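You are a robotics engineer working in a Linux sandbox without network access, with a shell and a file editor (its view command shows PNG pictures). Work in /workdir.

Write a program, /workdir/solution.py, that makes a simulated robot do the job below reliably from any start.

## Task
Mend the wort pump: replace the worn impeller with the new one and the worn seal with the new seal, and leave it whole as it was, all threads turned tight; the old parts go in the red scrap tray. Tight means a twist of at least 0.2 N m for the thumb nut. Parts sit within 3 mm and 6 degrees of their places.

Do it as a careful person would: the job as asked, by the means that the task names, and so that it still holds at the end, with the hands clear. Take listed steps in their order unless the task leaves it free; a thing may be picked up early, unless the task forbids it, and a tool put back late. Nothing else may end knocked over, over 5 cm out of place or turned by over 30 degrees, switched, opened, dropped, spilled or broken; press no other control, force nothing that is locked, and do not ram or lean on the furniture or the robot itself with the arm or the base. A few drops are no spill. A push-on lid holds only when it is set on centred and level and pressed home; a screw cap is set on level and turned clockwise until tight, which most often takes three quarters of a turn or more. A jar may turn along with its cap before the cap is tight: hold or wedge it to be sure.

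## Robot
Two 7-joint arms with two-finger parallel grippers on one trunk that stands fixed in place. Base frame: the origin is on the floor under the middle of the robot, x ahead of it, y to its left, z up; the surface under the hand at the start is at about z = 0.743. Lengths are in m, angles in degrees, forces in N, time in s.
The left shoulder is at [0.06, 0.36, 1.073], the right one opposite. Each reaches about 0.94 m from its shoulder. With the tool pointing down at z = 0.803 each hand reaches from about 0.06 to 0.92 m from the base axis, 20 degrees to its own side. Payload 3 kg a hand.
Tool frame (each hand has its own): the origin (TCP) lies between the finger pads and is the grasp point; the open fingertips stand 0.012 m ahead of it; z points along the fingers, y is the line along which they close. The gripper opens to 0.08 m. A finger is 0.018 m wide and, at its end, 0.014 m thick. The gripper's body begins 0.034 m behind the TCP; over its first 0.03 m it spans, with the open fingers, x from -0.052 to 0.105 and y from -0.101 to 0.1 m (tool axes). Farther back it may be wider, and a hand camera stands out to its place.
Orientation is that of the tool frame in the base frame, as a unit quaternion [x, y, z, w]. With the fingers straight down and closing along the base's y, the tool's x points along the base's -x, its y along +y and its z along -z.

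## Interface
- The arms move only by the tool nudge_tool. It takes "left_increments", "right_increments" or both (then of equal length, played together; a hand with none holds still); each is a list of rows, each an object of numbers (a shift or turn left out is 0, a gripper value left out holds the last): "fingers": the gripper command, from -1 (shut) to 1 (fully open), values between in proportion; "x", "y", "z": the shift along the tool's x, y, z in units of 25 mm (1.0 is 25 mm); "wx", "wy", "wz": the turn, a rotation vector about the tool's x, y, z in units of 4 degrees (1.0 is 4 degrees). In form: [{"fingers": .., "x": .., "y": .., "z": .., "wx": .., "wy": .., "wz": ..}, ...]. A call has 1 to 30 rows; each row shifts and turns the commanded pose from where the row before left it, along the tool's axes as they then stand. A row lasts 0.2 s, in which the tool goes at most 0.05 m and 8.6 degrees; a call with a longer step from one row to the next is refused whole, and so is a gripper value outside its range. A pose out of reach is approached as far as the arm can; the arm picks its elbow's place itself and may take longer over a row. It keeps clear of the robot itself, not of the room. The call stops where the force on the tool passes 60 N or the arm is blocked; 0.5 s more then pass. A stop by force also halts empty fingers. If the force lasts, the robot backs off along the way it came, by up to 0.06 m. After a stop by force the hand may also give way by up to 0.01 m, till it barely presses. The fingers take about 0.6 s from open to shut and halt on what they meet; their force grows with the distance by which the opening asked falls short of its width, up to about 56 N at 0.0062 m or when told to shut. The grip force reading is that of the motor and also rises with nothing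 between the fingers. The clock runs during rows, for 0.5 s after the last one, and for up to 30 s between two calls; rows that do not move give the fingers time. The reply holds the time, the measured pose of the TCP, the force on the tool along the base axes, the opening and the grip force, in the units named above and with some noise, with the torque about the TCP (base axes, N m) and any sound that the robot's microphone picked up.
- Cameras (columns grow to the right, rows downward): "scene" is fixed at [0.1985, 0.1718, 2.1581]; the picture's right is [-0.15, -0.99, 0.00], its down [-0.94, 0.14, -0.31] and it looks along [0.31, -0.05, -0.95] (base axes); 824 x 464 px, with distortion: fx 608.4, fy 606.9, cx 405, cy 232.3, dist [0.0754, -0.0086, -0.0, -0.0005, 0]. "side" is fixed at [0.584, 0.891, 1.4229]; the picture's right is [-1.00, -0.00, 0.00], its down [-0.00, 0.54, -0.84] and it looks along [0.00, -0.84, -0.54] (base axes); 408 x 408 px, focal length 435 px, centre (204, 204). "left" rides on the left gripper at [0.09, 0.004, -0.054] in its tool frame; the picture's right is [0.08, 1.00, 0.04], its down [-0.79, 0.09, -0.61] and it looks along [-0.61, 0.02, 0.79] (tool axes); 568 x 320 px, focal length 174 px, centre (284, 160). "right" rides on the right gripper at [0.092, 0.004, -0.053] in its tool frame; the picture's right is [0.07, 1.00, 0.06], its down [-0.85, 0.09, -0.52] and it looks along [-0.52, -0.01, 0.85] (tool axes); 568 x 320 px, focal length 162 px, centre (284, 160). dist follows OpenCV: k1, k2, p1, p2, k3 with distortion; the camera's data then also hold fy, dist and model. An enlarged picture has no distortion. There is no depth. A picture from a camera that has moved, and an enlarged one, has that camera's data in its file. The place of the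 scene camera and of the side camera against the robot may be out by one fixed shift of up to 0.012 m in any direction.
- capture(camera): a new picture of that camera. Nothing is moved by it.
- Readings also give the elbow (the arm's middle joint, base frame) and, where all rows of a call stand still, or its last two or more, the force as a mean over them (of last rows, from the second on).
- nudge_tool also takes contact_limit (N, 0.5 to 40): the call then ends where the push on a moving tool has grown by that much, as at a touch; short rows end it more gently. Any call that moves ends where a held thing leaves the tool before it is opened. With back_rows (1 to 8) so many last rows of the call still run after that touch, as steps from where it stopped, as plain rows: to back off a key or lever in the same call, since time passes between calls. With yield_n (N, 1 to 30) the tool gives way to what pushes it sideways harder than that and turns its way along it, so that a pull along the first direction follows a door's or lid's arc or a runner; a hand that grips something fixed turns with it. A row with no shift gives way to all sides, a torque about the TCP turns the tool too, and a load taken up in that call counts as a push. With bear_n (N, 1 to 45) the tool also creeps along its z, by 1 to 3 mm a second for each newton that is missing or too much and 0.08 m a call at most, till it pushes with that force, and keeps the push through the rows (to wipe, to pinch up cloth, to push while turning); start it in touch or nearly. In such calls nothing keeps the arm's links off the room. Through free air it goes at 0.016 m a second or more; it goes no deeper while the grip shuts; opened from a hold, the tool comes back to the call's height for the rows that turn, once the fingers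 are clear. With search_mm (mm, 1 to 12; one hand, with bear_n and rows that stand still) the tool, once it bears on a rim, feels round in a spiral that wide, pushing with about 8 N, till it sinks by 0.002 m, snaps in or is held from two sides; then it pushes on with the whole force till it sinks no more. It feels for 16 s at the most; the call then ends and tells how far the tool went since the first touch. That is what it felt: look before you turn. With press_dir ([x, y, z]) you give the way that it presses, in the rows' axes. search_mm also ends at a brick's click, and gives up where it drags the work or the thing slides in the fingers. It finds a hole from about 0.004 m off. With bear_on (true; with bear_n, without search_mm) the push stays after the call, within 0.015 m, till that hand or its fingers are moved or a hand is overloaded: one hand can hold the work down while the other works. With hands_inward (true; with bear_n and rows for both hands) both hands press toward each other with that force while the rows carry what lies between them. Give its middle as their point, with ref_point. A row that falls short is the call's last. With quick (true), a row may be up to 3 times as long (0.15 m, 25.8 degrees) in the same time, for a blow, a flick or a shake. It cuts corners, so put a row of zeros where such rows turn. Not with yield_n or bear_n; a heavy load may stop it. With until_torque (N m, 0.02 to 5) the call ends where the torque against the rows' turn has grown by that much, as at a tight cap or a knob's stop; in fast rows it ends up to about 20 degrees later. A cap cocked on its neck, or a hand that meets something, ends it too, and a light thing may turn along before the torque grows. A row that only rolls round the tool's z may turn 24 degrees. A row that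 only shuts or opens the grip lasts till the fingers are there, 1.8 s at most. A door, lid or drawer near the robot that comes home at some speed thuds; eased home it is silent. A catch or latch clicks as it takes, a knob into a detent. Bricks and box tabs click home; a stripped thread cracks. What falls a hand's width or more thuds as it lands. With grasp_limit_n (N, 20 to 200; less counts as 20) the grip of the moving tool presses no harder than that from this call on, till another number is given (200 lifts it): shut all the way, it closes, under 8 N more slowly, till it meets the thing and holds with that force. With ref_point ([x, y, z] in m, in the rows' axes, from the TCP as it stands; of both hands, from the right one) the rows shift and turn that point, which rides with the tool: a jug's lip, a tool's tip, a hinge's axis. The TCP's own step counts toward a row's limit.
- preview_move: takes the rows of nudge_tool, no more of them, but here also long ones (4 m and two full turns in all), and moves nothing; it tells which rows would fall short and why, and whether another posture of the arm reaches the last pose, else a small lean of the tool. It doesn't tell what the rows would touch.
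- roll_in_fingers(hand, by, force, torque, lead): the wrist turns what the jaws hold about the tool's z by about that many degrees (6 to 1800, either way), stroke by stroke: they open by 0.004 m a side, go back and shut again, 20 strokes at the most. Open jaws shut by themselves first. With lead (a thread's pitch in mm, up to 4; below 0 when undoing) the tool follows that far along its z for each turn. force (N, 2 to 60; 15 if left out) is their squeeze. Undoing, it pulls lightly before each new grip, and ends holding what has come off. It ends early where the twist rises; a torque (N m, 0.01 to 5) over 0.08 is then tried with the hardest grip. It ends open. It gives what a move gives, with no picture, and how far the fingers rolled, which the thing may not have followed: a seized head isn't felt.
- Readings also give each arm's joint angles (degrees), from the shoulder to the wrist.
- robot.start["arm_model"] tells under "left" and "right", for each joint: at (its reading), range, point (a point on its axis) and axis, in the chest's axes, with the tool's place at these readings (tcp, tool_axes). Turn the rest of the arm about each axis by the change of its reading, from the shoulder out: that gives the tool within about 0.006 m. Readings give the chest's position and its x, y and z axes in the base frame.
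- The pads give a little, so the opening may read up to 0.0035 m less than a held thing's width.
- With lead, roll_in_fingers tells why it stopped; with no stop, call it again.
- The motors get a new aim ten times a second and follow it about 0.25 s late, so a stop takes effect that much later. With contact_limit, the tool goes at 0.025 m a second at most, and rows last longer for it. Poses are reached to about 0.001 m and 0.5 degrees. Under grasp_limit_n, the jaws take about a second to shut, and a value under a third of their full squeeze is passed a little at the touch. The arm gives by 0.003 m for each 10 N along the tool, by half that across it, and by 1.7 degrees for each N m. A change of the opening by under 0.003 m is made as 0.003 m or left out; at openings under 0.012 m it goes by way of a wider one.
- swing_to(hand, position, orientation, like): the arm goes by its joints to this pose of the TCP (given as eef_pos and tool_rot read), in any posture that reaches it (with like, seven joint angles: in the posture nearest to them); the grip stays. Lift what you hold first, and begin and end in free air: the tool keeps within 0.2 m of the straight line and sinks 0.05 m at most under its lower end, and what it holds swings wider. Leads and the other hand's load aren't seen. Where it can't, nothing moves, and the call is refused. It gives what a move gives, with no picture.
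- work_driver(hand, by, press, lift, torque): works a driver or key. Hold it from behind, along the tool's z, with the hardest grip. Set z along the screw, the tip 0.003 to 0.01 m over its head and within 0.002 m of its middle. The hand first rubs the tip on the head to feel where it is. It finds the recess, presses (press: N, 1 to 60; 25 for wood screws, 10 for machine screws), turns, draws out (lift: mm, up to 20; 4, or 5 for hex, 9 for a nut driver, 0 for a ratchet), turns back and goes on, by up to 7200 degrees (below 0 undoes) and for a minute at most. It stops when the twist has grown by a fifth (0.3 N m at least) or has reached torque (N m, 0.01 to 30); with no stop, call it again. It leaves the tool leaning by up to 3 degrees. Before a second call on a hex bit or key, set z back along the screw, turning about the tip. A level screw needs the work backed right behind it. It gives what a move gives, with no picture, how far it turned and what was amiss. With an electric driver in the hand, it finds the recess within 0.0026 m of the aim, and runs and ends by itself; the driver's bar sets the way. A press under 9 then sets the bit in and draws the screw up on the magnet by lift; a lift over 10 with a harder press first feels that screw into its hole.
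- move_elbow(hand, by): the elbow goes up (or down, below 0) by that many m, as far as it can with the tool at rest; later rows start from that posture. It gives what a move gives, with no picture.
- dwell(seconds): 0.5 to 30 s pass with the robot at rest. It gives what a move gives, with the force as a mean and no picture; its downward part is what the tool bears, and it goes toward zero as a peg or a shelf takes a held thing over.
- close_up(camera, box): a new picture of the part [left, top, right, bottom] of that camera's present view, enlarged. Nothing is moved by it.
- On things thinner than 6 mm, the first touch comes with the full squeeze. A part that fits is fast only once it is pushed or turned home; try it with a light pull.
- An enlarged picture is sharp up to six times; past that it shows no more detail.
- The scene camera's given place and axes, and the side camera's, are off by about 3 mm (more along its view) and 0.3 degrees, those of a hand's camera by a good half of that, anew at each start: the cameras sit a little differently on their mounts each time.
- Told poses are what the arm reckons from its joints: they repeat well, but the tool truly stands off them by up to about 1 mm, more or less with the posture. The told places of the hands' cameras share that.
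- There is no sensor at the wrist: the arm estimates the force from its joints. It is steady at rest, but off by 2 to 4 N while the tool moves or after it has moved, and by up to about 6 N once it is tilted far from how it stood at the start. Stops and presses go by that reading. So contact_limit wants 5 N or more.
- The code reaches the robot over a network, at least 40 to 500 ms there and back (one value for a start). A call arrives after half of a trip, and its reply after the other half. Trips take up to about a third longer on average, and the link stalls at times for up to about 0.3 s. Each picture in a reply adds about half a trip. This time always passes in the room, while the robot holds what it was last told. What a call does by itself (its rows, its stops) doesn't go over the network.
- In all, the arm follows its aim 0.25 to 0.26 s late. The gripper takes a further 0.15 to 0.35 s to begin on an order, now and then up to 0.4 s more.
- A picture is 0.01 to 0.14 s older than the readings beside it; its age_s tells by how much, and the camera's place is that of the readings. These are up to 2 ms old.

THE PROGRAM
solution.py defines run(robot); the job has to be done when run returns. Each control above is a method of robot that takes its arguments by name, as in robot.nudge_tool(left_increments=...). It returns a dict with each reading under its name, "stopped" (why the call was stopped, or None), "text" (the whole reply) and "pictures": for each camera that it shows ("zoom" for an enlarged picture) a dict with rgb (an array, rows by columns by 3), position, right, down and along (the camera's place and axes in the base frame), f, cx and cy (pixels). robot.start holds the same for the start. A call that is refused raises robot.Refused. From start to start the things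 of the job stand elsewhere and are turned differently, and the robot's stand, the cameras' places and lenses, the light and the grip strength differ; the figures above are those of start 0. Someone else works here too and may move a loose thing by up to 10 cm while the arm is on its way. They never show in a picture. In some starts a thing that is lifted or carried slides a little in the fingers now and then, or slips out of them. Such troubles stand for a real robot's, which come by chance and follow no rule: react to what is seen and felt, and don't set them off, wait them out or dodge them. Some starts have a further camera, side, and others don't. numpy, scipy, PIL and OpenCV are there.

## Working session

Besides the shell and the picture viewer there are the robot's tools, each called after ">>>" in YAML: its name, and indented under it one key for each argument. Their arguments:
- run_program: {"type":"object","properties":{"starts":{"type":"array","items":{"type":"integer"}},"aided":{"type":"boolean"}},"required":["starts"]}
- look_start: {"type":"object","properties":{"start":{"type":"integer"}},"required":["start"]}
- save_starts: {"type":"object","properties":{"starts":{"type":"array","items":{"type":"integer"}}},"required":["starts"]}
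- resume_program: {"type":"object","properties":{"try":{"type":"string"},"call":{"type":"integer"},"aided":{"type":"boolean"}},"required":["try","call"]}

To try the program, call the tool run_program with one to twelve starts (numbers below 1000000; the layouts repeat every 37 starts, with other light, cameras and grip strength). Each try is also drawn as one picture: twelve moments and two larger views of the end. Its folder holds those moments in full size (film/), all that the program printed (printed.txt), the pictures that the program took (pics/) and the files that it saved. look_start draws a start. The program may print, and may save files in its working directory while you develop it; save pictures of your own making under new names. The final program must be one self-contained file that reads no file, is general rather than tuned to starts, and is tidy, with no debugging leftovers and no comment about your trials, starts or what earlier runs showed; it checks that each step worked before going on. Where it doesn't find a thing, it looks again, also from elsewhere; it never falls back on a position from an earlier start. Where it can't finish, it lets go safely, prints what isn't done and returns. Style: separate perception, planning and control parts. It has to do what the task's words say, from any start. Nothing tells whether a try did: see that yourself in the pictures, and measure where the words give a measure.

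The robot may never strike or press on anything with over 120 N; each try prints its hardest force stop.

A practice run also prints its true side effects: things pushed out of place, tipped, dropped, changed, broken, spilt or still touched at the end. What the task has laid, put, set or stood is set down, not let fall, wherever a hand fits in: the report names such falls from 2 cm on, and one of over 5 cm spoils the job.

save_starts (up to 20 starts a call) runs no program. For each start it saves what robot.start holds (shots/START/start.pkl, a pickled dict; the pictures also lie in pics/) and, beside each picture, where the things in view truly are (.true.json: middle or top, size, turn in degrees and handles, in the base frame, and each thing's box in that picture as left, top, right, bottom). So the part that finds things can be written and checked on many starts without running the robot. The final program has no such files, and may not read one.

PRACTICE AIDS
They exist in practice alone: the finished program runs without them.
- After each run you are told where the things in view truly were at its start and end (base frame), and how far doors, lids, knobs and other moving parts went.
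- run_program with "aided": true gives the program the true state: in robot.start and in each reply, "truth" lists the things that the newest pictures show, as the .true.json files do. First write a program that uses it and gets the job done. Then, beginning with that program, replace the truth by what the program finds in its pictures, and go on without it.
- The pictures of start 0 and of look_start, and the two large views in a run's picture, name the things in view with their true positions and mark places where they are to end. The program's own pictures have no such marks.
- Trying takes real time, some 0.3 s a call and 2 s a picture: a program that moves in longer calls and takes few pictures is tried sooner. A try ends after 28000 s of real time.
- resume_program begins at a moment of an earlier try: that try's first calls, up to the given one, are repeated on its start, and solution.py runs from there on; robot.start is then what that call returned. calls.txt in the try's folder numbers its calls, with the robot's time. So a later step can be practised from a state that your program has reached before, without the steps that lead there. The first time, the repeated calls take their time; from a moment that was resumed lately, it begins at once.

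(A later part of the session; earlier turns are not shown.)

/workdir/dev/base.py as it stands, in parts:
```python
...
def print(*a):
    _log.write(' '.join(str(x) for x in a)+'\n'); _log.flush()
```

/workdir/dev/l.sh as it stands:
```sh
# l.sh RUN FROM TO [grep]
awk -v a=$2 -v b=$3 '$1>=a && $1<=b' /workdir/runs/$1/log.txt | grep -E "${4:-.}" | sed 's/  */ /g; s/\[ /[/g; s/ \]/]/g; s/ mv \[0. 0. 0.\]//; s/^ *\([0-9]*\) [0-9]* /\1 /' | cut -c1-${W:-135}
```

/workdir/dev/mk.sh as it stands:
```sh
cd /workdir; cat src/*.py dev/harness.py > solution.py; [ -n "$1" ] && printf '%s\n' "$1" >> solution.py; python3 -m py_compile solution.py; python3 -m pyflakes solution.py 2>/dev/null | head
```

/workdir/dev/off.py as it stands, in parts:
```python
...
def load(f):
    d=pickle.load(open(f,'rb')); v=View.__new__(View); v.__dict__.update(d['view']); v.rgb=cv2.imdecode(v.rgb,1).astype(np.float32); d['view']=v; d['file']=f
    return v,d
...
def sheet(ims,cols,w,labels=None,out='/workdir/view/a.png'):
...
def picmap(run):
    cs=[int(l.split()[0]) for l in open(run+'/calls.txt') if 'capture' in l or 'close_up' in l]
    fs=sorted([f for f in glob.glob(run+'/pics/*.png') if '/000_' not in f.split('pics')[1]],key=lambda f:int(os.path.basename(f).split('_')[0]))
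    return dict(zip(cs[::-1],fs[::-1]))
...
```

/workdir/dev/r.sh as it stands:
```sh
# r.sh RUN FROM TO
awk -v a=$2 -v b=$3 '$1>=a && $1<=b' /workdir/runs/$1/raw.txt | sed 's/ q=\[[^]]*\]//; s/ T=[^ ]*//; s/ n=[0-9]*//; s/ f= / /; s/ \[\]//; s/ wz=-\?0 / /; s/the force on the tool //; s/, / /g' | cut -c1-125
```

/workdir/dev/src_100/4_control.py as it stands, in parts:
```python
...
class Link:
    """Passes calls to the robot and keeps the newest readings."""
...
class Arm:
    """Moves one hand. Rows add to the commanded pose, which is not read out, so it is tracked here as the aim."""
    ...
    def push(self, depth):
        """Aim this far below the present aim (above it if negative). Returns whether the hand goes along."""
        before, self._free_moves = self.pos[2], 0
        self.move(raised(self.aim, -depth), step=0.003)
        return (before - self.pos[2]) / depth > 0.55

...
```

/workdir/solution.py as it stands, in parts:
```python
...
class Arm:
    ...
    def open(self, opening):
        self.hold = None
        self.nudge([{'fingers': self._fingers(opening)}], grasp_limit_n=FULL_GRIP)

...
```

>>> run_program:
  starts: [200,201,202,203,204,205,206,207,208,209,210,211]

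```text
start 200: the simulator could not run this start; take another

start 201: the simulator could not run this start; take another

start 202: the simulator could not run this start; take another

start 203: the simulator could not run this start; take another

start 204: the simulator could not run this start; take another

start 205: the simulator could not run this start; take another

start 206: the simulator could not run this start; take another

start 207: the simulator could not run this start; take another

start 208: the simulator could not run this start; take another

start 209: the simulator could not run this start; take another

start 210: the simulator could not run this start; take another

start 211: the simulator could not run this start; take another
```

```bash
cd /workdir; df -h /workdir /tmp | cat; du -sh runs; ls -dt runs/* | head -5; free -m
```

```text
Filesystem      Size  Used Avail Use% Mounted on
/dev/vda        252G  9.6G   72G  12% /
/dev/vda        252G  9.6G   72G  12% /
7.7G	runs
runs/099_start90
runs/098_start113
runs/097_start113
runs/096_start113
runs/096_start117
               total        used        free      shared  buff/cache   available
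Mem:            3984         413        3431          13         419        3571
Swap:              0           0           0
```

>>> run_program:
  starts: [212]

```text
start 212: the program ran to its end; ended at 1855 s after 1003 calls; force stops 0; side effects: none; picture: runs/101_start212/film.png
truly, at the start (base frame, m): new impeller middle [0.858, -0.042, 0.759], turned 128.0 degrees; new seal middle [0.666, 0.319, 0.757], turned 26.0 degrees; pump cover middle [0.684, 0.067, 0.912], turned -79.0 degrees; thumb nut middle [0.733, 0.06, 0.908], turned 144.0 degrees; thumb nut middle [0.673, 0.124, 0.909], turned 48.0 degrees; thumb nut middle [0.64, 0.042, 0.909], turned -81.0 degrees; scrap tray top [0.782, -0.257, 0.741], turned -28.0 degrees
truly, at the end (base frame, m): new impeller middle [0.683, 0.073, 0.875], turned 107.0 degrees; new seal middle [0.683, 0.073, 0.876], turned 11.0 degrees; pump cover middle [0.684, 0.066, 0.912], turned -79.0 degrees; thumb nut middle [0.733, 0.06, 0.907], turned -102.0 degrees; thumb nut middle [0.673, 0.124, 0.907], turned -105.0 degrees; thumb nut middle [0.64, 0.042, 0.907], turned -166.0 degrees; worn impeller middle [0.803, -0.215, 0.763], turned -61.0 degrees; worn seal middle [0.768, -0.304, 0.743], turned 160.0 degrees; scrap tray top [0.782, -0.257, 0.741], turned -28.0 degrees
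Setback: the nut 2 slipped out of the fingers.
Setback: the worn seal slipped out of the fingers.
Setback: the nut 2 does not find its way in.
The pump is mended.
```

```bash
cd /workdir; cat src/*.py | cmp - solution.py && echo same; ls runs/101_start212; tail -5 runs/101_start212/calls.txt | cut -c1-300
```

```text
same
calls.txt
film
film.png
pics
printed.txt
solution.py
999 1848.7 s nudge_tool
1000 1849.8 s nudge_tool
1001 1851.3 s nudge_tool
1002 1854.2 s swing_to
1003 1855.3 s nudge_tool
```

View /workdir/runs/101_start212/film.png

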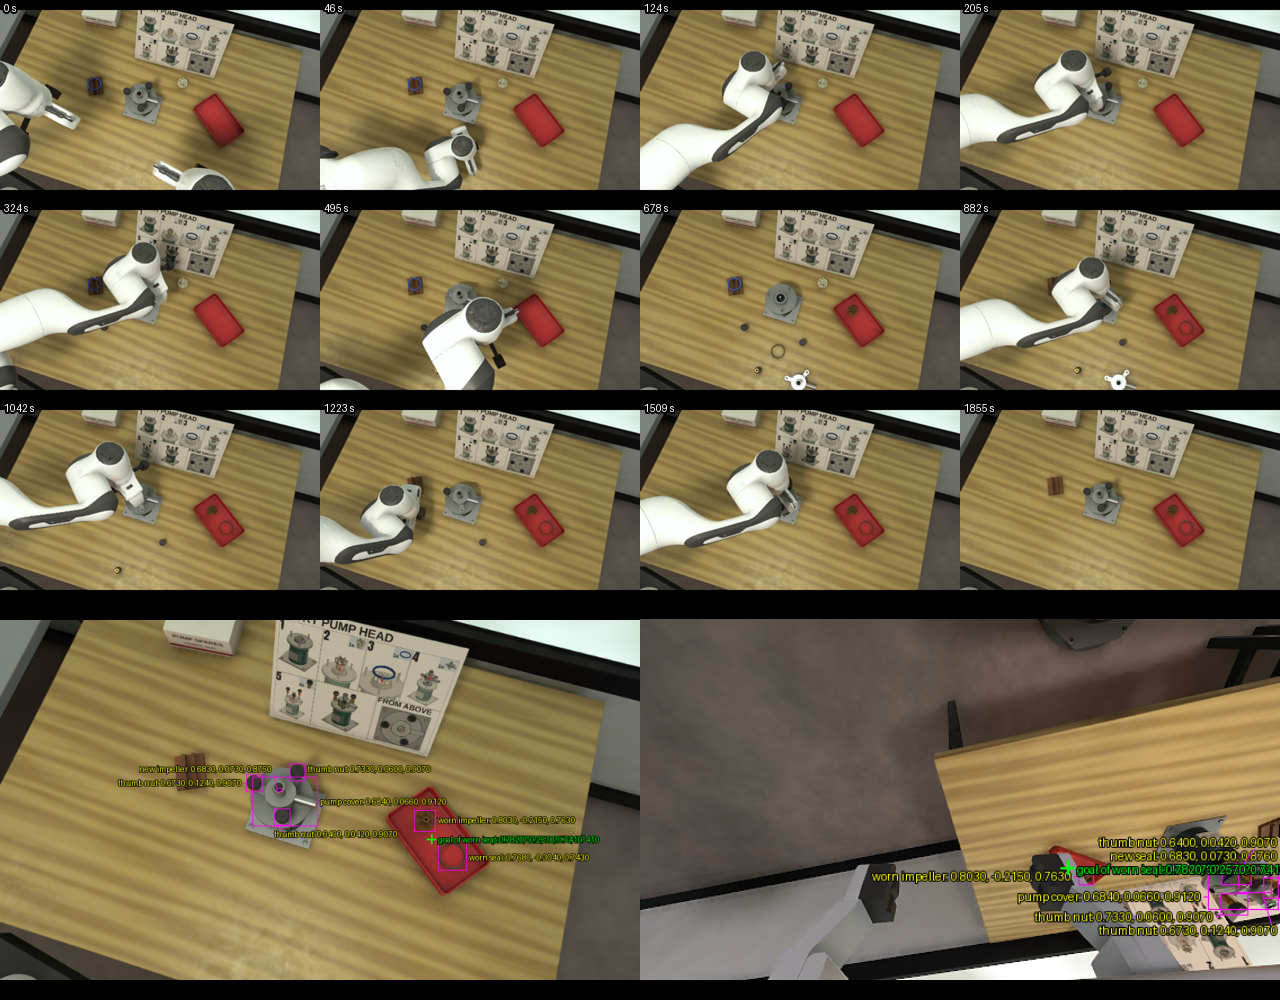

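>>> run_program:
  starts: [213,214,215,216,217,218,219,220,221,222,223,224]

```text
start 213: the program ran to its end; ended at 1828 s after 867 calls; force stops 0; side effects: none; picture: runs/102_start213/film.png
truly, at the start (base frame, m): new impeller middle [0.717, 0.428, 0.767], turned 172.0 degrees; new seal middle [0.678, 0.294, 0.765], turned -23.0 degrees; pump cover middle [0.699, 0.112, 0.915], turned -100.0 degrees; thumb nut middle [0.741, 0.089, 0.91], turned -100.0 degrees; thumb nut middle [0.709, 0.168, 0.911], turned -131.0 degrees; thumb nut middle [0.651, 0.105, 0.911], turned 36.0 degrees; worn impeller middle [0.7, 0.118, 0.878], turned -100.0 degrees; worn seal middle [0.7, 0.118, 0.879], turned -100.0 degrees; scrap tray top [0.603, -0.133, 0.75], turned -148.0 degrees
truly, at the end (base frame, m): new impeller middle [0.7, 0.118, 0.878], turned 143.0 degrees; new seal middle [0.7, 0.118, 0.879], turned -44.0 degrees; pump cover middle [0.699, 0.113, 0.915], turned -100.0 degrees; thumb nut middle [0.741, 0.089, 0.91], turned -147.0 degrees; thumb nut middle [0.709, 0.168, 0.91], turned -101.0 degrees; thumb nut middle [0.651, 0.105, 0.91], turned 52.0 degrees; worn impeller middle [0.581, -0.097, 0.771], turned -127.0 degrees; worn seal middle [0.633, -0.164, 0.752], turned -162.0 degrees; scrap tray top [0.603, -0.133, 0.75], turned -148.0 degrees
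Setback: the nut 3 slipped out of the fingers.
The pump is mended.

start 214: the program ran to its end; ended at 1582 s after 912 calls; force stops 0; side effects: none; picture: runs/102_start214/film.png
truly, at the start (base frame, m): new impeller middle [0.559, 0.17, 0.751], turned -44.0 degrees; new seal middle [0.675, 0.327, 0.749], turned 150.0 degrees; pump cover middle [0.697, 0.195, 0.896], turned -88.0 degrees; thumb nut middle [0.742, 0.181, 0.892], turned 0.0 degrees; thumb nut middle [0.695, 0.249, 0.893], turned 89.0 degrees; thumb nut middle [0.652, 0.178, 0.891], turned -88.0 degrees; scrap tray top [0.747, -0.164, 0.734], turned -139.0 degrees; seal rest middle [0.671, 0.323, 0.738], turned -115.0 degrees
truly, at the end (base frame, m): new impeller middle [0.697, 0.2, 0.86], turned -92.0 degrees; new seal middle [0.697, 0.2, 0.861], turned 134.0 degrees; pump cover middle [0.696, 0.195, 0.895], turned -88.0 degrees; thumb nut middle [0.742, 0.181, 0.891], turned 119.0 degrees; thumb nut middle [0.695, 0.249, 0.891], turned -166.0 degrees; thumb nut middle [0.652, 0.178, 0.891], turned -118.0 degrees; worn impeller middle [0.778, -0.198, 0.755], turned -72.0 degrees; worn seal middle [0.711, -0.135, 0.737], turned -89.0 degrees; scrap tray top [0.747, -0.164, 0.734], turned -139.0 degrees
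The pump is mended.

start 215: the program ran to its end; ended at 1583 s after 874 calls; force stops 0; side effects: none; picture: runs/102_start215/film.png
truly, at the start (base frame, m): new impeller middle [0.796, 0.492, 0.766], turned -165.0 degrees; new seal middle [0.655, 0.624, 0.764], turned -3.0 degrees; pump cover middle [0.679, 0.337, 0.906], turned -80.0 degrees; thumb nut middle [0.724, 0.33, 0.901], turned -80.0 degrees; thumb nut middle [0.67, 0.389, 0.901], turned -80.0 degrees; thumb nut middle [0.638, 0.315, 0.901], turned -80.0 degrees; scrap tray top [0.782, -0.033, 0.749], turned -95.0 degrees
truly, at the end (base frame, m): new impeller middle [0.678, 0.342, 0.872], turned -140.0 degrees; new seal middle [0.677, 0.342, 0.872], turned -39.0 degrees; pump cover middle [0.678, 0.337, 0.906], turned -81.0 degrees; thumb nut middle [0.724, 0.33, 0.901], turned 30.0 degrees; thumb nut middle [0.67, 0.389, 0.901], turned 23.0 degrees; thumb nut middle [0.638, 0.315, 0.901], turned 49.0 degrees; worn impeller middle [0.802, -0.032, 0.77], turned -139.0 degrees; worn seal middle [0.746, -0.04, 0.752], turned -42.0 degrees; scrap tray top [0.782, -0.033, 0.749], turned -95.0 degrees
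The pump is mended.

start 216: the program ran to its end; ended at 1684 s after 804 calls; force stops 0; side effects: none; picture: runs/102_start216/film.png
truly, at the start (base frame, m): new impeller middle [0.924, 0.325, 0.753], turned -160.0 degrees; new seal middle [0.626, 0.314, 0.749], turned 28.0 degrees; pump cover middle [0.665, 0.146, 0.903], turned -79.0 degrees; thumb nut middle [0.713, 0.139, 0.899], turned 116.0 degrees; thumb nut middle [0.654, 0.202, 0.9], turned 43.0 degrees; thumb nut middle [0.622, 0.122, 0.9], turned 127.0 degrees; worn impeller middle [0.664, 0.152, 0.866], turned -79.0 degrees; scrap tray top [0.649, -0.157, 0.735], turned -107.0 degrees; seal rest middle [0.63, 0.314, 0.739], turned -79.0 degrees; red scrap tray middle [0.649, -0.157, 0.745], turned -107.0 degrees
truly, at the end (base frame, m): new impeller middle [0.664, 0.152, 0.866], turned 163.0 degrees; pump cover middle [0.665, 0.146, 0.903], turned -80.0 degrees; thumb nut middle [0.713, 0.139, 0.899], turned 127.0 degrees; thumb nut middle [0.654, 0.202, 0.899], turned 127.0 degrees; thumb nut middle [0.622, 0.122, 0.899], turned -154.0 degrees; worn impeller middle [0.61, -0.145, 0.756], turned -34.0 degrees; worn seal middle [0.695, -0.161, 0.737], turned -113.0 degrees; scrap tray top [0.649, -0.157, 0.735], turned -107.0 degrees
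The pump is mended.

start 217: the program ran to its end; ended at 1517 s after 830 calls; force stops 0; side effects: none; picture: runs/102_start217/film.png
truly, at the start (base frame, m): new impeller middle [0.723, 0.05, 0.764], turned 66.0 degrees; new seal middle [0.784, 0.312, 0.761], turned -51.0 degrees; pump cover middle [0.677, 0.206, 0.919], turned -85.0 degrees; thumb nut middle [0.726, 0.194, 0.915], turned -122.0 degrees; thumb nut middle [0.672, 0.265, 0.916], turned -69.0 degrees; thumb nut middle [0.631, 0.185, 0.916], turned -123.0 degrees; worn seal middle [0.677, 0.212, 0.882], turned -85.0 degrees; scrap tray top [0.739, -0.14, 0.746], turned -79.0 degrees; red scrap tray middle [0.739, -0.14, 0.756], turned -79.0 degrees
truly, at the end (base frame, m): new impeller middle [0.677, 0.212, 0.881], turned 150.0 degrees; new seal middle [0.676, 0.212, 0.882], turned -52.0 degrees; pump cover middle [0.677, 0.206, 0.919], turned -85.0 degrees; thumb nut middle [0.726, 0.194, 0.914], turned 118.0 degrees; thumb nut middle [0.672, 0.265, 0.914], turned -125.0 degrees; thumb nut middle [0.631, 0.185, 0.914], turned -171.0 degrees; worn impeller middle [0.78, -0.132, 0.768], turned -143.0 degrees; worn seal middle [0.696, -0.139, 0.748], turned -12.0 degrees; scrap tray top [0.739, -0.14, 0.746], turned -79.0 degrees
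The pump is mended.

start 218: the program ran to its end; ended at 1487 s after 878 calls; force stops 0; side effects: none; picture: runs/102_start218/film.png
truly, at the start (base frame, m): new impeller middle [0.589, 0.115, 0.758], turned -103.0 degrees; new seal middle [0.617, 0.283, 0.754], turned -157.0 degrees; pump cover middle [0.692, 0.076, 0.912], turned -78.0 degrees; thumb nut middle [0.742, 0.069, 0.908], turned -78.0 degrees; thumb nut middle [0.68, 0.133, 0.909], turned -166.0 degrees; thumb nut middle [0.648, 0.05, 0.909], turned -74.0 degrees; scrap tray top [0.712, -0.213, 0.741], turned -29.0 degrees; red scrap tray middle [0.712, -0.213, 0.752], turned -29.0 degrees
truly, at the end (base frame, m): new impeller middle [0.69, 0.081, 0.875], turned -139.0 degrees; new seal middle [0.69, 0.081, 0.876], turned -172.0 degrees; pump cover middle [0.691, 0.075, 0.912], turned -78.0 degrees; thumb nut middle [0.742, 0.069, 0.908], turned 174.0 degrees; thumb nut middle [0.68, 0.133, 0.908], turned -168.0 degrees; thumb nut middle [0.648, 0.05, 0.908], turned -153.0 degrees; worn impeller middle [0.693, -0.253, 0.763], turned -73.0 degrees; worn seal middle [0.728, -0.172, 0.743], turned -68.0 degrees; scrap tray top [0.712, -0.213, 0.741], turned -29.0 degrees
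Setback: the nut 2 slipped out of the fingers.
The pump is mended.

start 219: the program ran to its end; ended at 1646 s after 877 calls; force stops 0; side effects: none; picture: runs/102_start219/film.png
truly, at the start (base frame, m): new impeller middle [0.811, 0.353, 0.767], turned -27.0 degrees; new seal middle [0.665, 0.497, 0.764], turned -161.0 degrees; pump cover middle [0.709, 0.255, 0.913], turned -76.0 degrees; thumb nut middle [0.757, 0.25, 0.909], turned 99.0 degrees; thumb nut middle [0.696, 0.309, 0.908], turned -76.0 degrees; thumb nut middle [0.669, 0.229, 0.909], turned 20.0 degrees; scrap tray top [0.747, -0.138, 0.75], turned -37.0 degrees
truly, at the end (base frame, m): new impeller middle [0.708, 0.26, 0.877], turned 98.0 degrees; new seal middle [0.708, 0.26, 0.878], turned 178.0 degrees; pump cover middle [0.709, 0.255, 0.913], turned -76.0 degrees; thumb nut middle [0.757, 0.251, 0.908], turned -67.0 degrees; thumb nut middle [0.696, 0.309, 0.908], turned 71.0 degrees; thumb nut middle [0.669, 0.229, 0.908], turned -79.0 degrees; worn impeller middle [0.72, -0.178, 0.771], turned -126.0 degrees; worn seal middle [0.782, -0.108, 0.752], turned -57.0 degrees; scrap tray top [0.747, -0.138, 0.75], turned -37.0 degrees
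Setback: the nut 3 slipped out of the fingers.
Setback: the worn impeller slipped out of the fingers.
Setback: the new seal slipped out of the fingers.
The pump is mended.

start 220: the program ran to its end; ended at 1592 s after 882 calls; force stops 0; side effects: none; picture: runs/102_start220/film.png
truly, at the start (base frame, m): new impeller middle [0.639, 0.376, 0.755], turned -79.0 degrees; new seal middle [0.616, 0.493, 0.752], turned -143.0 degrees; pump cover middle [0.693, 0.252, 0.916], turned -77.0 degrees; thumb nut middle [0.745, 0.246, 0.913], turned -111.0 degrees; thumb nut middle [0.68, 0.311, 0.911], turned -77.0 degrees; thumb nut middle [0.648, 0.224, 0.911], turned 78.0 degrees; scrap tray top [0.73, -0.018, 0.736], turned -76.0 degrees
truly, at the end (base frame, m): new impeller middle [0.692, 0.257, 0.876], turned -77.0 degrees; new seal middle [0.692, 0.258, 0.877], turned -159.0 degrees; pump cover middle [0.694, 0.252, 0.916], turned -78.0 degrees; thumb nut middle [0.745, 0.246, 0.911], turned 85.0 degrees; thumb nut middle [0.68, 0.311, 0.911], turned -108.0 degrees; thumb nut middle [0.648, 0.224, 0.911], turned 143.0 degrees; worn impeller middle [0.767, -0.002, 0.759], turned -108.0 degrees; worn seal middle [0.682, -0.032, 0.739], turned -95.0 degrees; scrap tray top [0.73, -0.018, 0.736], turned -76.0 degrees
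The pump is mended.

start 221: the program ran to its end; ended at 1823 s after 848 calls; force stops 0; side effects: none; picture: runs/102_start221/film.png
truly, at the start (base frame, m): new impeller middle [0.577, 0.106, 0.761], turned -85.0 degrees; new seal middle [0.832, 0.177, 0.759], turned -22.0 degrees; pump cover middle [0.691, 0.013, 0.908], turned -100.0 degrees; thumb nut middle [0.733, -0.01, 0.904], turned -100.0 degrees; thumb nut middle [0.7, 0.068, 0.905], turned 25.0 degrees; thumb nut middle [0.643, 0.006, 0.904], turned -100.0 degrees; worn impeller middle [0.692, 0.019, 0.872], turned -100.0 degrees; scrap tray top [0.559, -0.249, 0.744], turned -114.0 degrees; red scrap tray middle [0.559, -0.249, 0.754], turned -114.0 degrees
truly, at the end (base frame, m): new impeller middle [0.692, 0.019, 0.872], turned -105.0 degrees; new seal middle [0.692, 0.019, 0.873], turned 12.0 degrees; pump cover middle [0.691, 0.012, 0.908], turned -100.0 degrees; thumb nut middle [0.733, -0.01, 0.904], turned -93.0 degrees; thumb nut middle [0.7, 0.068, 0.904], turned 167.0 degrees; thumb nut middle [0.643, 0.006, 0.904], turned -107.0 degrees; worn impeller middle [0.517, -0.231, 0.765], turned -115.0 degrees; worn seal middle [0.608, -0.26, 0.746], turned -94.0 degrees; scrap tray top [0.559, -0.249, 0.744], turned -114.0 degrees
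The pump is mended.

start 222: the program ran to its end; ended at 1518 s after 867 calls; force stops 0; side effects: none; picture: runs/102_start222/film.png
truly, at the start (base frame, m): new impeller middle [0.571, 0.304, 0.766], turned 157.0 degrees; new seal middle [0.792, 0.355, 0.761], turned -165.0 degrees; pump cover middle [0.68, 0.163, 0.924], turned -89.0 degrees; thumb nut middle [0.729, 0.147, 0.92], turned 138.0 degrees; thumb nut middle [0.679, 0.223, 0.92], turned -109.0 degrees; thumb nut middle [0.632, 0.145, 0.92], turned 109.0 degrees; scrap tray top [0.69, -0.105, 0.748], turned -105.0 degrees; red scrap tray middle [0.69, -0.105, 0.76], turned -105.0 degrees
truly, at the end (base frame, m): new impeller middle [0.68, 0.169, 0.885], turned 141.0 degrees; new seal middle [0.679, 0.169, 0.887], turned 179.0 degrees; pump cover middle [0.679, 0.163, 0.924], turned -89.0 degrees; thumb nut middle [0.729, 0.147, 0.919], turned 161.0 degrees; thumb nut middle [0.679, 0.223, 0.919], turned -82.0 degrees; thumb nut middle [0.632, 0.145, 0.919], turned 109.0 degrees; worn impeller middle [0.65, -0.095, 0.77], turned -74.0 degrees; worn seal middle [0.73, -0.116, 0.75], turned -56.0 degrees; scrap tray top [0.69, -0.105, 0.748], turned -106.0 degrees
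The pump is mended.

start 223: the program ran to its end; ended at 2054 s after 1034 calls; force stops 0; side effects: none; picture: runs/102_start223/film.png
truly, at the start (base frame, m): new impeller middle [0.561, 0.274, 0.758], turned -103.0 degrees; new seal middle [0.65, 0.441, 0.758], turned 137.0 degrees; pump cover middle [0.638, 0.159, 0.898], turned -92.0 degrees; thumb nut middle [0.681, 0.143, 0.894], turned -92.0 degrees; thumb nut middle [0.64, 0.212, 0.894], turned -92.0 degrees; thumb nut middle [0.594, 0.146, 0.894], turned -92.0 degrees; worn seal middle [0.638, 0.164, 0.865], turned -92.0 degrees; scrap tray top [0.618, -0.066, 0.742], turned -91.0 degrees; red scrap tray middle [0.618, -0.066, 0.754], turned -91.0 degrees; seal rest middle [0.649, 0.444, 0.747], turned -133.0 degrees
truly, at the end (base frame, m): new impeller middle [0.639, 0.164, 0.864], turned -91.0 degrees; new seal middle [0.638, 0.164, 0.865], turned 107.0 degrees; pump cover middle [0.638, 0.16, 0.898], turned -92.0 degrees; thumb nut middle [0.681, 0.143, 0.894], turned -149.0 degrees; thumb nut middle [0.64, 0.212, 0.894], turned 60.0 degrees; thumb nut middle [0.594, 0.146, 0.894], turned -156.0 degrees; worn impeller middle [0.665, -0.066, 0.762], turned -92.0 degrees; worn seal middle [0.572, -0.056, 0.745], turned -20.0 degrees; scrap tray top [0.618, -0.066, 0.742], turned -91.0 degrees
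Setback: the nut 1 slipped out of the fingers.
Setback: the nut 1 slipped out of the fingers.
Setback: the nut 1 slipped out of the fingers.
Setback: nothing was felt where a surface was seen.
The pump is mended.

start 224: the program ran to its end; ended at 1736 s after 878 calls; force stops 0; side effects: none; picture: runs/102_start224/film.png
truly, at the start (base frame, m): new impeller middle [0.587, 0.449, 0.759], turned -157.0 degrees; new seal middle [0.721, 0.415, 0.757], turned -4.0 degrees; pump cover middle [0.674, 0.24, 0.899], turned -84.0 degrees; thumb nut middle [0.718, 0.23, 0.895], turned -84.0 degrees; thumb nut middle [0.668, 0.293, 0.895], turned -84.0 degrees; thumb nut middle [0.632, 0.221, 0.895], turned -84.0 degrees; scrap tray top [0.787, -0.171, 0.743], turned -66.0 degrees
truly, at the end (base frame, m): new impeller middle [0.673, 0.246, 0.865], turned -150.0 degrees; new seal middle [0.673, 0.246, 0.866], turned 33.0 degrees; pump cover middle [0.674, 0.24, 0.899], turned -84.0 degrees; thumb nut middle [0.718, 0.23, 0.895], turned 107.0 degrees; thumb nut middle [0.668, 0.293, 0.895], turned 59.0 degrees; thumb nut middle [0.632, 0.221, 0.895], turned 67.0 degrees; worn impeller middle [0.824, -0.156, 0.763], turned -114.0 degrees; worn seal middle [0.756, -0.196, 0.746], turned -163.0 degrees; scrap tray top [0.787, -0.171, 0.743], turned -66.0 degrees
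Setback: nothing was felt where a surface was seen.
The pump is mended.
```

```bash
cd /workdir; cat src/*.py | cmp - solution.py && echo same; cat > /tmp/t6.py <<'E'
exec(open('dev/off.py').read())
m=picmap('/workdir/runs/102_start216'); ks=sorted(m); print(ks)
sel=ks[-27:-7]
sheet([cv2.imread(m[k])[:,:,::-1] for k in sel],5,320,sel)
E
python3 /tmp/t6.py; for s in 223 224; do echo == $s; grep -v nudge runs/102_start$s/calls.txt | awk '{printf "%s:%s ", $1, substr($4,1,3)}'; echo; done; grep -l "nothing was felt" runs/*/printed.txt
```

```text
same
[2, 4, 5, 6, 7, 8, 9, 12, 14, 28, 29, 30, 31, 32, 33, 34, 35, 36, 37, 38, 39, 40, 93, 96, 103, 164, 167, 174, 228, 231, 238, 242, 246, 250, 257, 261, 265, 270, 271, 279, 290, 299, 305, 309, 310, 317, 321, 325, 330, 337, 340, 344, 347, 366, 370, 373, 380, 396, 398, 400, 410, 414, 417, 428, 432, 436, 439, 492, 496, 499, 551, 555, 558]
== 223
2:clo 4:clo 5:cap 6:clo 7:cap 8:cap 9:cap 11:swi 13:clo 15:clo 21:swi 27:swi 29:cap 30:cap 31:cap 32:clo 33:clo 34:clo 35:clo 36:clo 37:clo 38:swi 97:clo 100:clo 107:clo 109:swi 168:clo 171:clo 178:clo 180:swi 239:clo 242:clo 249:clo 251:swi 253:clo 257:clo 262:clo 269:clo 271:swi 273:clo 277:clo 287:cap 288:clo 296:clo 298:swi 307:clo 314:clo 320:clo 324:cap 325:clo 332:clo 334:swi 336:clo 340:clo 343:clo 361:swi 363:clo 367:clo 370:clo 377:clo 379:clo 393:clo 410:clo 412:clo 414:clo 422:swi 424:clo 428:clo 431:clo 442:clo 444:clo 446:swi 448:clo 452:clo 459:swi 461:cap 462:clo 463:swi 465:clo 467:clo 471:clo 473:pre 476:clo 484:clo 487:clo 491:clo 492:pre 495:clo 502:clo 505:clo 509:clo 516:clo 518:clo 520:clo 522:swi 524:cap 525:clo 526:swi 528:clo 532:clo 535:clo 542:clo 544:clo 548:clo 549:pre 552:clo 559:clo 562:clo 566:clo 572:swi 574:cap 575:clo 576:swi 578:clo 582:clo 585:clo 628:swi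 630:clo 634:clo 637:clo 681:swi 683:clo 687:clo 690:clo 1033:swi 
== 224
2:clo 4:clo 5:cap 6:clo 7:cap 8:cap 9:cap 11:swi 13:clo 15:clo 21:swi 27:swi 29:cap 30:cap 31:cap 32:clo 33:clo 34:clo 35:clo 36:clo 37:clo 38:swi 97:clo 100:clo 107:clo 109:swi 168:clo 171:clo 178:clo 180:swi 239:clo 242:clo 249:clo 251:swi 253:clo 257:clo 261:clo 268:clo 270:swi 272:clo 276:clo 281:clo 289:clo 291:swi 293:swi 295:clo 299:clo 303:cap 304:clo 312:clo 314:swi 316:swi 325:clo 332:clo 338:clo 342:clo 349:clo 351:swi 353:swi 355:clo 361:clo 365:clo 368:cap 369:clo 376:clo 378:swi 380:swi 382:clo 386:clo 389:clo 410:swi 412:clo 416:clo 419:clo 426:clo 439:clo 456:clo 458:clo 460:clo 468:swi 470:clo 474:clo 477:clo 488:clo 490:clo 492:clo 494:swi 496:clo 500:clo 503:clo 546:swi 548:clo 552:clo 555:clo 598:swi 600:clo 604:clo 607:clo 877:swi 
runs/102_start223/printed.txt
runs/102_start224/printed.txt
```

View /workdir/view/a.png

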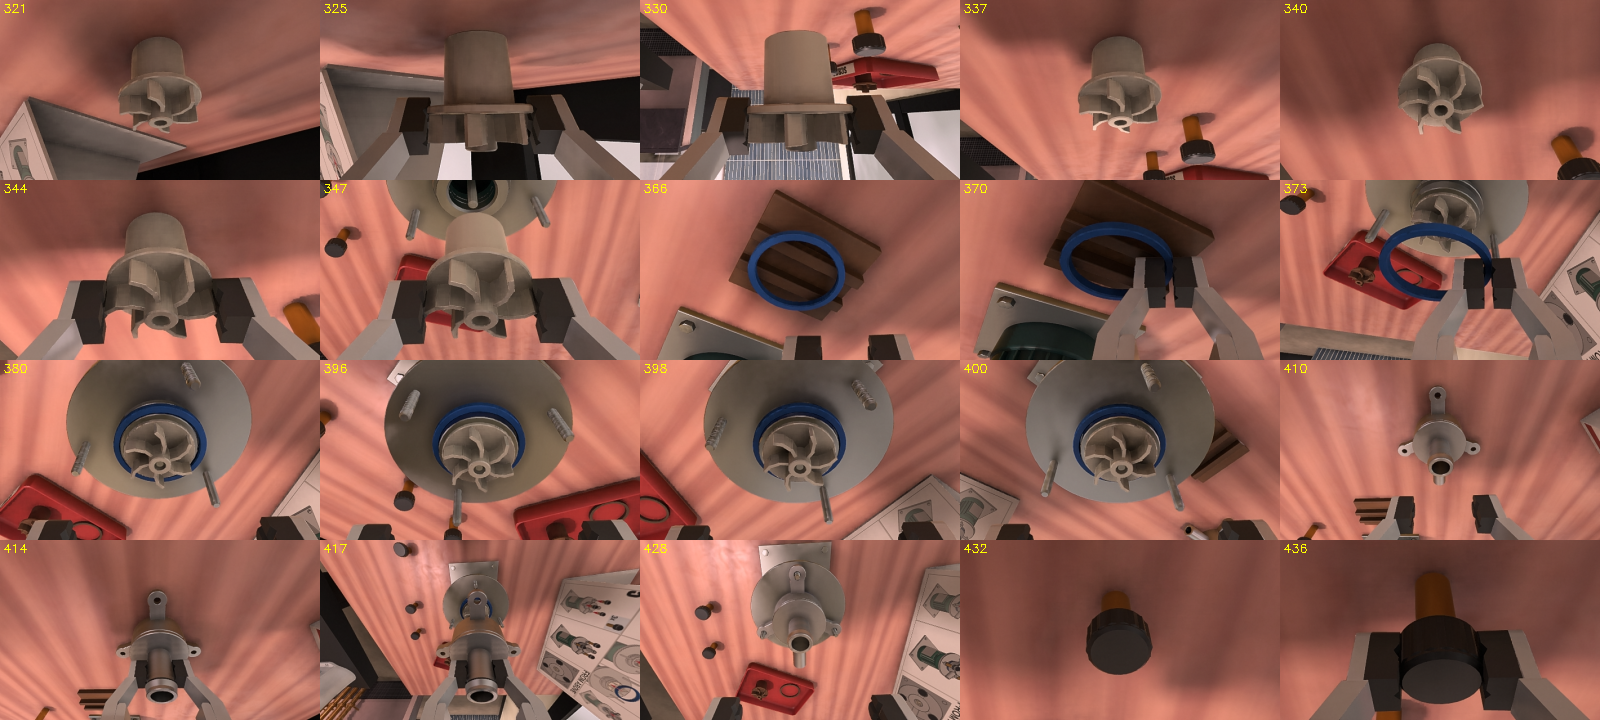

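```bash
cd /workdir && grep "nothing was felt" runs/*/log.txt | cut -c1-160; W=170 sh dev/l.sh 096_start113 700 1010 | cut -c1-170 | head -60; sed -n 645,700p runs/102_start224/calls.txt | awk '{printf "%s:%s ", $1,$2}'
```

```text
727 wind_down 0.0 nut 2 [0.718 0.23 0.897] tilt 0/0 ERR [0.1 0. 0.5] 
727 ===== put nut 3 on
731 accept True nut 3 [0.514 0.35 0.758] tilt 0/0 ERR [-0.9 0.2 0.1] mv [-0.7 0.4 0.] confirm 0.96
735 gauge l y-45 l0 w24.0 nut 3 [0.515 0.35 0.758] tilt 0/0 ERR [0.1 0.1 0.1] sup 0.97
735 grasp True l y-45 l0 w24.0 nut 3 [0.515 0.35 0.758] tilt 0/0 ERR [0.1 0.1 0.1] 
737 !MOVED thumb nut [0.668 0.293 0.896] -> [0.577 0.227 0.768] -43.0 -71.0 168
737 TEXT heard: thud
737 TROUBLE the nut 3 slipped out of the fingers
738 !MOVED thumb nut [0.577 0.227 0.768] -> [0.587 0.147 0.751] -71.0 18.0 88
746 accept True nut 3 [0.587 0.149 0.749] tilt 75/88 ERR [0.1 2.2 -1.9] mv [3.7 -109.4 -226.1] search 0.81
746 ===== put nut 3 on
749 accept True nut 3 [0.586 0.148 0.752] tilt 83/88 ERR [-0.8 0.6 0.7] mv [-1.2 -1.1 0.] confirm 0.80
753 gauge l y10 l0 w38.3 nut 3 [0.586 0.148 0.752] tilt 83/88 ERR [0.2 -0.4 0.7] sup 0.77
753 grasp True l y10 l0 w38.3 nut 3 [0.586 0.148 0.752] tilt 83/88 ERR [0.2 -0.4 0.7] 
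756 gauge l y-80 l-0 w38.3 nut 3 [0.526 0.11 0.811] tilt 83/88 ERR [-0. 2.7 2.7] mv [-0.2 3.1 1.6] sup 0.76
763 accept True nut 3 [0.524 0.098 0.75] tilt 77/77 ERR [-1.1 -0.1 -0.4] mv [15.8 -7.9 -23.2] confirm 0.87
765 accept True nut 3 [0.524 0.098 0.75] tilt 77/77 ERR [-1. 0.1 -0.3] mv [0.1 0.4 0.] confirm 0.99
769 gauge l y-178 l12 w23.8 nut 3 [0.524 0.098 0.75] tilt 77/78 ERR [-1. 0.1 -0.3] sup 0.93
769 grasp True l y-178 l12 w23.8 nut 3 [0.524 0.098 0.75] tilt 77/78 ERR [-1. 0.1 -0.3] 
772 !SLID thumb nut [-10.2 0.2 9.8] [-10.3 -0.2 10.1] tilt 78 4
773 gauge l y-148 l-62 w23.5 nut 3 [0.53 0.124 0.818] tilt 3/5 ERR [-0.1 -0.3 0.2] sup 0.96
780 accept True nut 3 [0.528 0.124 0.758] tilt 0/0 ERR [-0.7 0.7 0.1] mv [-0.5 0.1 0.] confirm 0.89
783 accept True nut 3 [0.528 0.124 0.758] tilt 0/0 ERR [-0.7 0.5 0.1] mv [-0.5 -0.1 0.] confirm 1.00
787 gauge l y-70 l0 w24.3 nut 3 [0.529 0.124 0.758] tilt 0/0 ERR [-0.2 0.7 0.1] sup 0.97
787 grasp True l y-70 l0 w24.3 nut 3 [0.529 0.124 0.758] tilt 0/0 ERR [-0.2 0.7 0.1] 
790 gauge l y85 l0 w24.3 nut 3 [0.632 0.222 0.961] tilt 0/0 ERR [-0. -0.3 0.5] mv [-0.2 0.4 0.9] sup 0.97
792 enter l y85 l0 w24.3 nut 3 [0.632 0.222 0.901] tilt 0/0 ERR [-0.5 0.6 0.5] 
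831 wind_down -0.02 nut 3 [0.632 0.221 0.897] tilt 0/0 ERR [0.1 0.3 0.5] 
831 ===== tighten the nuts
836 feel_height 0.9302 l y-11 l0 w12.2 
841 feel_height 0.916 l y-6 l0 w12.2 
846 feel_height 0.9162 l y-11 l0 w12.2 
851 feel_height 0.9158 l y-14 l0 w12.2 
851 feel_gaps [1.8 2. 1.6] 
866 wind_down 0.03 nut 1 [0.668 0.293 0.895] tilt 0/0 ERR [0.2 0.4 0.3] 
888 wind_down 0.39 nut 2 [0.718 0.23 0.895] tilt 0/0 ERR [0.1 0.1 0.3] 
903 wind_down -0.02 nut 3 [0.632 0.221 0.895] tilt 0/0 ERR [-0.2 0.3 0.3] 
913 wind_down 0.31 nut 1 [0.668 0.293 0.895] tilt 0/0 ERR [-0.1 0.4 0.2] 
922 wind_down 0.63 nut 2 [0.718 0.23 0.895] tilt 0/0 ERR [0.1 0.3 0.2] 
931 wind_down -0.01 nut 3 [0.632 0.221 0.895] tilt 0/0 ERR [-0.3 0.5 0.2] 
940 wind_down 0.54 nut 1 [0.668 0.293 0.895] tilt 0/0 ERR [-0. 0.5 0.1] 
949 wind_down 0.68 nut 2 [0.718 0.23 0.895] tilt 0/0 ERR [0.2 0.2 0.1] 
958 wind_down 0.72 nut 3 [0.632 0.221 0.895] tilt 0/0 ERR [-0.2 0.4 0.1] 
967 wind_down 0.34 nut 1 [0.668 0.293 0.895] tilt 0/0 ERR [0.2 0.3 0.1] 
976 wind_down 0.69 nut 2 [0.718 0.23 0.895] tilt 0/0 ERR [0.1 0.2 0.1] 
985 wind_down 0.34 nut 3 [0.632 0.221 0.895] tilt 0/0 ERR [-0.2 0.4 0.1] 
990 feel_height 0.9304 l y-11 l0 w11.9 
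995 feel_height 0.9144 l y-6 l0 w11.9 
1000 feel_height 0.9146 l y-11 l0 w11.9 
1005 feel_height 0.9145 l y-14 l0 w11.9 
1005 feel_gaps [-0. 0.2 0.1] 
1005 ===== draw the hands back
645:1352.3 646:1355.8 647:1357.5 648:1358.4 649:1359.8 650:1365.4 651:1367.7 652:1370.1 653:1371.7 654:1372.7 655:1374.2 656:1375.8 657:1377.4 658:1379.8 659:1382.1 660:1383.2 661:1384.2 662:1385.5 663:1388.1 664:1390.4 665:1391.5 666:1392.7 667:1394.2 668:1396.6 669:1399.0 670:1400.1 671:1401.2 672:1402.8 673:1405.3 674:1407.7 675:1408.8 676:1410.1 677:1413.6 678:1414.8 679:1416.5 680:1417.6 681:1418.9 682:1421.4 683:1422.8 684:1423.7 685:1426.3 686:1427.2 687:1428.6 688:1431.1 689:1432.4 690:1433.4 691:1434.7 692:1440.2 693:1441.3 694:1443.1 695:1444.0 696:1445.4 697:1447.9 698:1450.1 699:1451.0 700:1453.6 
```

```bash
cd /workdir; cat src/*.py | cmp - solution.py && echo same; cp solution.py dev/solution_102.py; d(){ awk -v a=$2 -v b=$3 '{ if($1>=a && $1<=b) printf "%s:%.1f ", $1,$2-p; p=$2}' runs/$1/calls.txt; echo; echo; }; echo 224; d 102_start224 640 700; d 102_start224 820 878; echo 223; d 102_start223 725 790; d 102_start223 960 1034; echo ref; d 096_start113 826 856; d 096_start113 980 1010; sh dev/r.sh 096_start113 831 851 | cut -c1-130
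```

```text
same
224
640:3.6 641:1.3 642:0.9 643:3.6 644:1.0 645:1.3 646:3.5 647:1.7 648:0.9 649:1.4 650:5.6 651:2.3 652:2.4 653:1.6 654:1.0 655:1.5 656:1.6 657:1.6 658:2.4 659:2.3 660:1.1 661:1.0 662:1.3 663:2.6 664:2.3 665:1.1 666:1.2 667:1.5 668:2.4 669:2.4 670:1.1 671:1.1 672:1.6 673:2.5 674:2.4 675:1.1 676:1.3 677:3.5 678:1.2 679:1.7 680:1.1 681:1.3 682:2.5 683:1.4 684:0.9 685:2.6 686:0.9 687:1.4 688:2.5 689:1.3 690:1.0 691:1.3 692:5.5 693:1.1 694:1.8 695:0.9 696:1.4 697:2.5 698:2.2 699:0.9 700:2.6 

820:1.3 821:3.3 822:1.1 823:1.8 824:1.0 825:1.3 826:1.7 827:1.4 828:0.9 829:1.4 830:3.1 831:1.1 832:1.8 833:0.9 834:1.2 835:1.7 836:1.3 837:1.0 838:2.0 839:3.2 840:1.1 841:1.7 842:0.9 843:1.6 844:1.7 845:2.1 846:0.9 847:1.3 848:3.2 849:1.1 850:1.8 851:0.9 852:1.4 853:1.7 854:1.6 855:1.0 856:1.3 857:1.5 858:2.3 859:2.2 860:1.2 861:1.1 862:1.5 863:2.3 864:2.4 865:1.2 866:1.2 867:1.6 868:2.4 869:2.3 870:1.2 871:1.1 872:1.6 873:2.3 874:2.5 875:1.1 876:2.3 877:3.1 878:1.1 

223
725:1.1 726:3.7 727:1.1 728:1.6 729:3.7 730:2.2 731:1.1 732:1.5 733:5.7 734:2.5 735:2.3 736:1.2 737:1.1 738:1.5 739:2.5 740:2.5 741:1.3 742:1.3 743:1.8 744:2.5 745:2.5 746:1.2 747:1.3 748:1.7 749:2.6 750:2.5 751:1.3 752:1.4 753:3.9 754:1.3 755:1.9 756:1.0 757:1.5 758:2.7 759:1.8 760:1.0 761:2.7 762:1.1 763:1.7 764:2.6 765:1.5 766:1.1 767:1.4 768:5.1 769:1.3 770:1.9 771:1.0 772:1.7 773:2.7 774:1.5 775:1.1 776:2.6 777:1.1 778:1.7 779:2.7 780:1.8 781:1.0 782:1.4 783:5.1 784:1.3 785:1.9 786:1.0 787:1.5 788:2.7 789:2.2 790:1.1 

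960:1.2 961:1.9 962:1.1 963:1.5 964:1.7 965:1.8 966:1.1 967:1.4 968:2.5 969:1.3 970:1.9 971:1.0 972:1.7 973:1.7 974:1.4 975:1.1 976:1.6 977:2.5 978:1.3 979:1.8 980:1.1 981:1.5 982:1.6 983:1.5 984:1.1 985:1.4 986:2.8 987:1.3 988:1.9 989:1.1 990:1.4 991:1.7 992:1.5 993:1.0 994:1.5 995:2.6 996:1.3 997:1.9 998:1.0 999:1.5 1000:1.7 1001:2.2 1002:1.1 1003:1.4 1004:2.6 1005:1.3 1006:1.9 1007:1.0 1008:1.5 1009:1.8 1010:1.8 1011:1.0 1012:1.5 1013:1.9 1014:2.5 1015:2.3 1016:1.3 1017:1.1 1018:1.4 1019:2.7 1020:2.3 1021:1.3 1022:1.3 1023:1.7 1024:2.5 1025:2.4 1026:1.2 1027:1.3 1028:1.7 1029:2.7 1030:2.2 1031:1.3 1032:2.3 1033:3.1 1034:1.3 

ref
826:3.7 827:1.0 828:1.5 829:3.6 830:1.9 831:1.1 832:1.4 833:5.7 834:2.4 835:2.2 836:1.3 837:1.0 838:1.5 839:2.6 840:2.5 841:1.3 842:1.2 843:1.7 844:2.6 845:2.6 846:1.2 847:1.3 848:1.6 849:2.4 850:2.5 851:1.2 852:1.4 853:3.6 854:1.3 855:1.8 856:1.1 

980:1.9 981:1.0 982:1.4 983:1.9 984:1.8 985:1.1 986:1.4 987:1.7 988:2.4 989:2.4 990:1.3 991:1.0 992:1.6 993:2.6 994:2.4 995:1.3 996:1.2 997:1.8 998:2.6 999:2.5 1000:1.2 1001:1.3 1002:1.6 1003:2.6 1004:2.4 1005:1.2 1006:2.2 1007:3.0 1008:1.2 

831 l dz=-4.9 p=[0.6321 0.2214 0.9173] F=[1.0 0.2 0.0] w=0.0321 ny=-1 
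832 l dz=-63.8 p=[0.6321 0.2219 0.9805] F=[1.0 -0.1 -0.8] w=0.0321 
833 l dz=-0.2 wz=-177 f=-0.7 p=[0.6729 0.2459 0.9805] F=[1.5 0.1 0.8] w=0.0122 
834 l dz=31.8 [7] p=[0.6737 0.2458 0.9492] F=[1.4 -0.7 1.7] w=0.0122 
835 l dz=20.0 [7] p=[0.6733 0.2456 0.9422] F=[1.0 -0.5 2.4] w=0.0122  changed by as much as was asked; the c
836 l dz=4.0 p=[0.6733 0.2456 0.9422] F=[-1.8 0.4 10.1] w=0.0122 
837 l dz=-29.5 p=[0.6737 0.2466 0.9671] F=[0.6 0.2 -0.2] w=0.0122 
838 l dz=-0.6 wz=-4 f=-0.7 p=[0.6676 0.2926 0.9687] F=[0.4 -0.4 1.1] w=0.0122 
839 l dz=32.5 [7] p=[0.6671 0.293 0.9356] F=[0.4 0.0 2.4] w=0.0122 ny=-43 
840 l dz=20.0 [7] p=[0.667 0.2931 0.928] F=[0.9 0.2 1.9] w=0.0122 ny=-43  changed by as much as was asked; the c
841 l dz=4.0 p=[0.6671 0.2931 0.928] F=[-1.9 0.6 9.7] w=0.0122 ny=-43 
842 l dz=-43.7 p=[0.6677 0.2924 0.9665] F=[0.2 -0.2 -0.6] w=0.0122 
843 l dz=-1.2 wz=5 f=-0.7 p=[0.7174 0.2299 0.9678] F=[1.2 0.6 1.2] w=0.0122 
844 l dz=32.1 [7] p=[0.717 0.2301 0.9358] F=[0.9 0.2 1.4] w=0.0122 ny=-40 
845 l dz=20.0 [7] p=[0.7171 0.2303 0.9283] F=[2.8 -0.6 0.7] w=0.0122 ny=-40  changed by as much as was asked; the c
846 l dz=4.0 p=[0.7171 0.2302 0.9282] F=[-0.2 0.3 7.8] w=0.0122 ny=-40 
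847 l dz=-43.4 p=[0.7174 0.2297 0.9671] F=[1.8 -0.9 0.2] w=0.0122 
848 l dz=-0.6 wz=2 f=-0.7 p=[0.6321 0.2224 0.9669] F=[1.6 -0.1 0.8] w=0.0122 
849 l dz=31.6 [7] p=[0.6325 0.2214 0.9355] F=[1.7 0.1 1.6] w=0.0122 ny=-1 
850 l dz=20.0 [7] p=[0.632 0.2215 0.9279] F=[1.2 1.4 1.2] w=0.0122 ny=-1  changed by as much as was asked; the c
851 l dz=4.0 p=[0.632 0.2215 0.9278] F=[-1.6 2.3 9.5] w=0.0122 ny=-1 
```

```bash
cd /workdir && d(){ awk -v a=$2 -v b=$3 '{ if($1>=a && $1<=b) printf "%s:%.1f ", $1,$2-p; p=$2}' runs/$1/calls.txt; echo; echo; }; d 102_start223 870 945; cat > /tmp/fh.py <<'E'
def run(robot):
    link=Link(robot); link.readings['arm_model']=pickle.load(open('/workdir/shots/0/start.pkl','rb'))['arm_model']
    arm=Arm(link,'left')
    print(robot.start['text'][:700])
    for i in range(2):
        print(arm.push(0.004), arm.pos, arm.force, arm.width)
E
sh dev/mk.sh "$(cat /tmp/fh.py)"
```

```text
870:2.8 871:1.3 872:1.9 873:1.1 874:1.4 875:1.9 876:1.3 877:1.0 878:1.5 879:3.2 880:1.3 881:1.9 882:1.1 883:1.6 884:1.9 885:1.5 886:1.1 887:1.4 888:3.0 889:1.3 890:1.9 891:1.1 892:1.4 893:1.9 894:2.2 895:1.1 896:1.5 897:3.1 898:1.3 899:1.9 900:1.0 901:1.5 902:1.9 903:1.4 904:1.1 905:1.5 906:1.5 907:2.4 908:2.5 909:1.2 910:1.3 911:1.6 912:2.5 913:2.5 914:1.2 915:1.3 916:1.7 917:1.8 918:1.2 919:1.1 920:1.5 921:1.7 922:1.7 923:2.4 924:2.4 925:1.3 926:1.1 927:1.5 928:2.6 929:2.6 930:1.3 931:1.3 932:1.7 933:2.5 934:2.6 935:1.3 936:1.3 937:1.7 938:2.4 939:2.7 940:1.3 941:1.6 942:3.9 943:1.2 944:1.9 945:1.4 
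```

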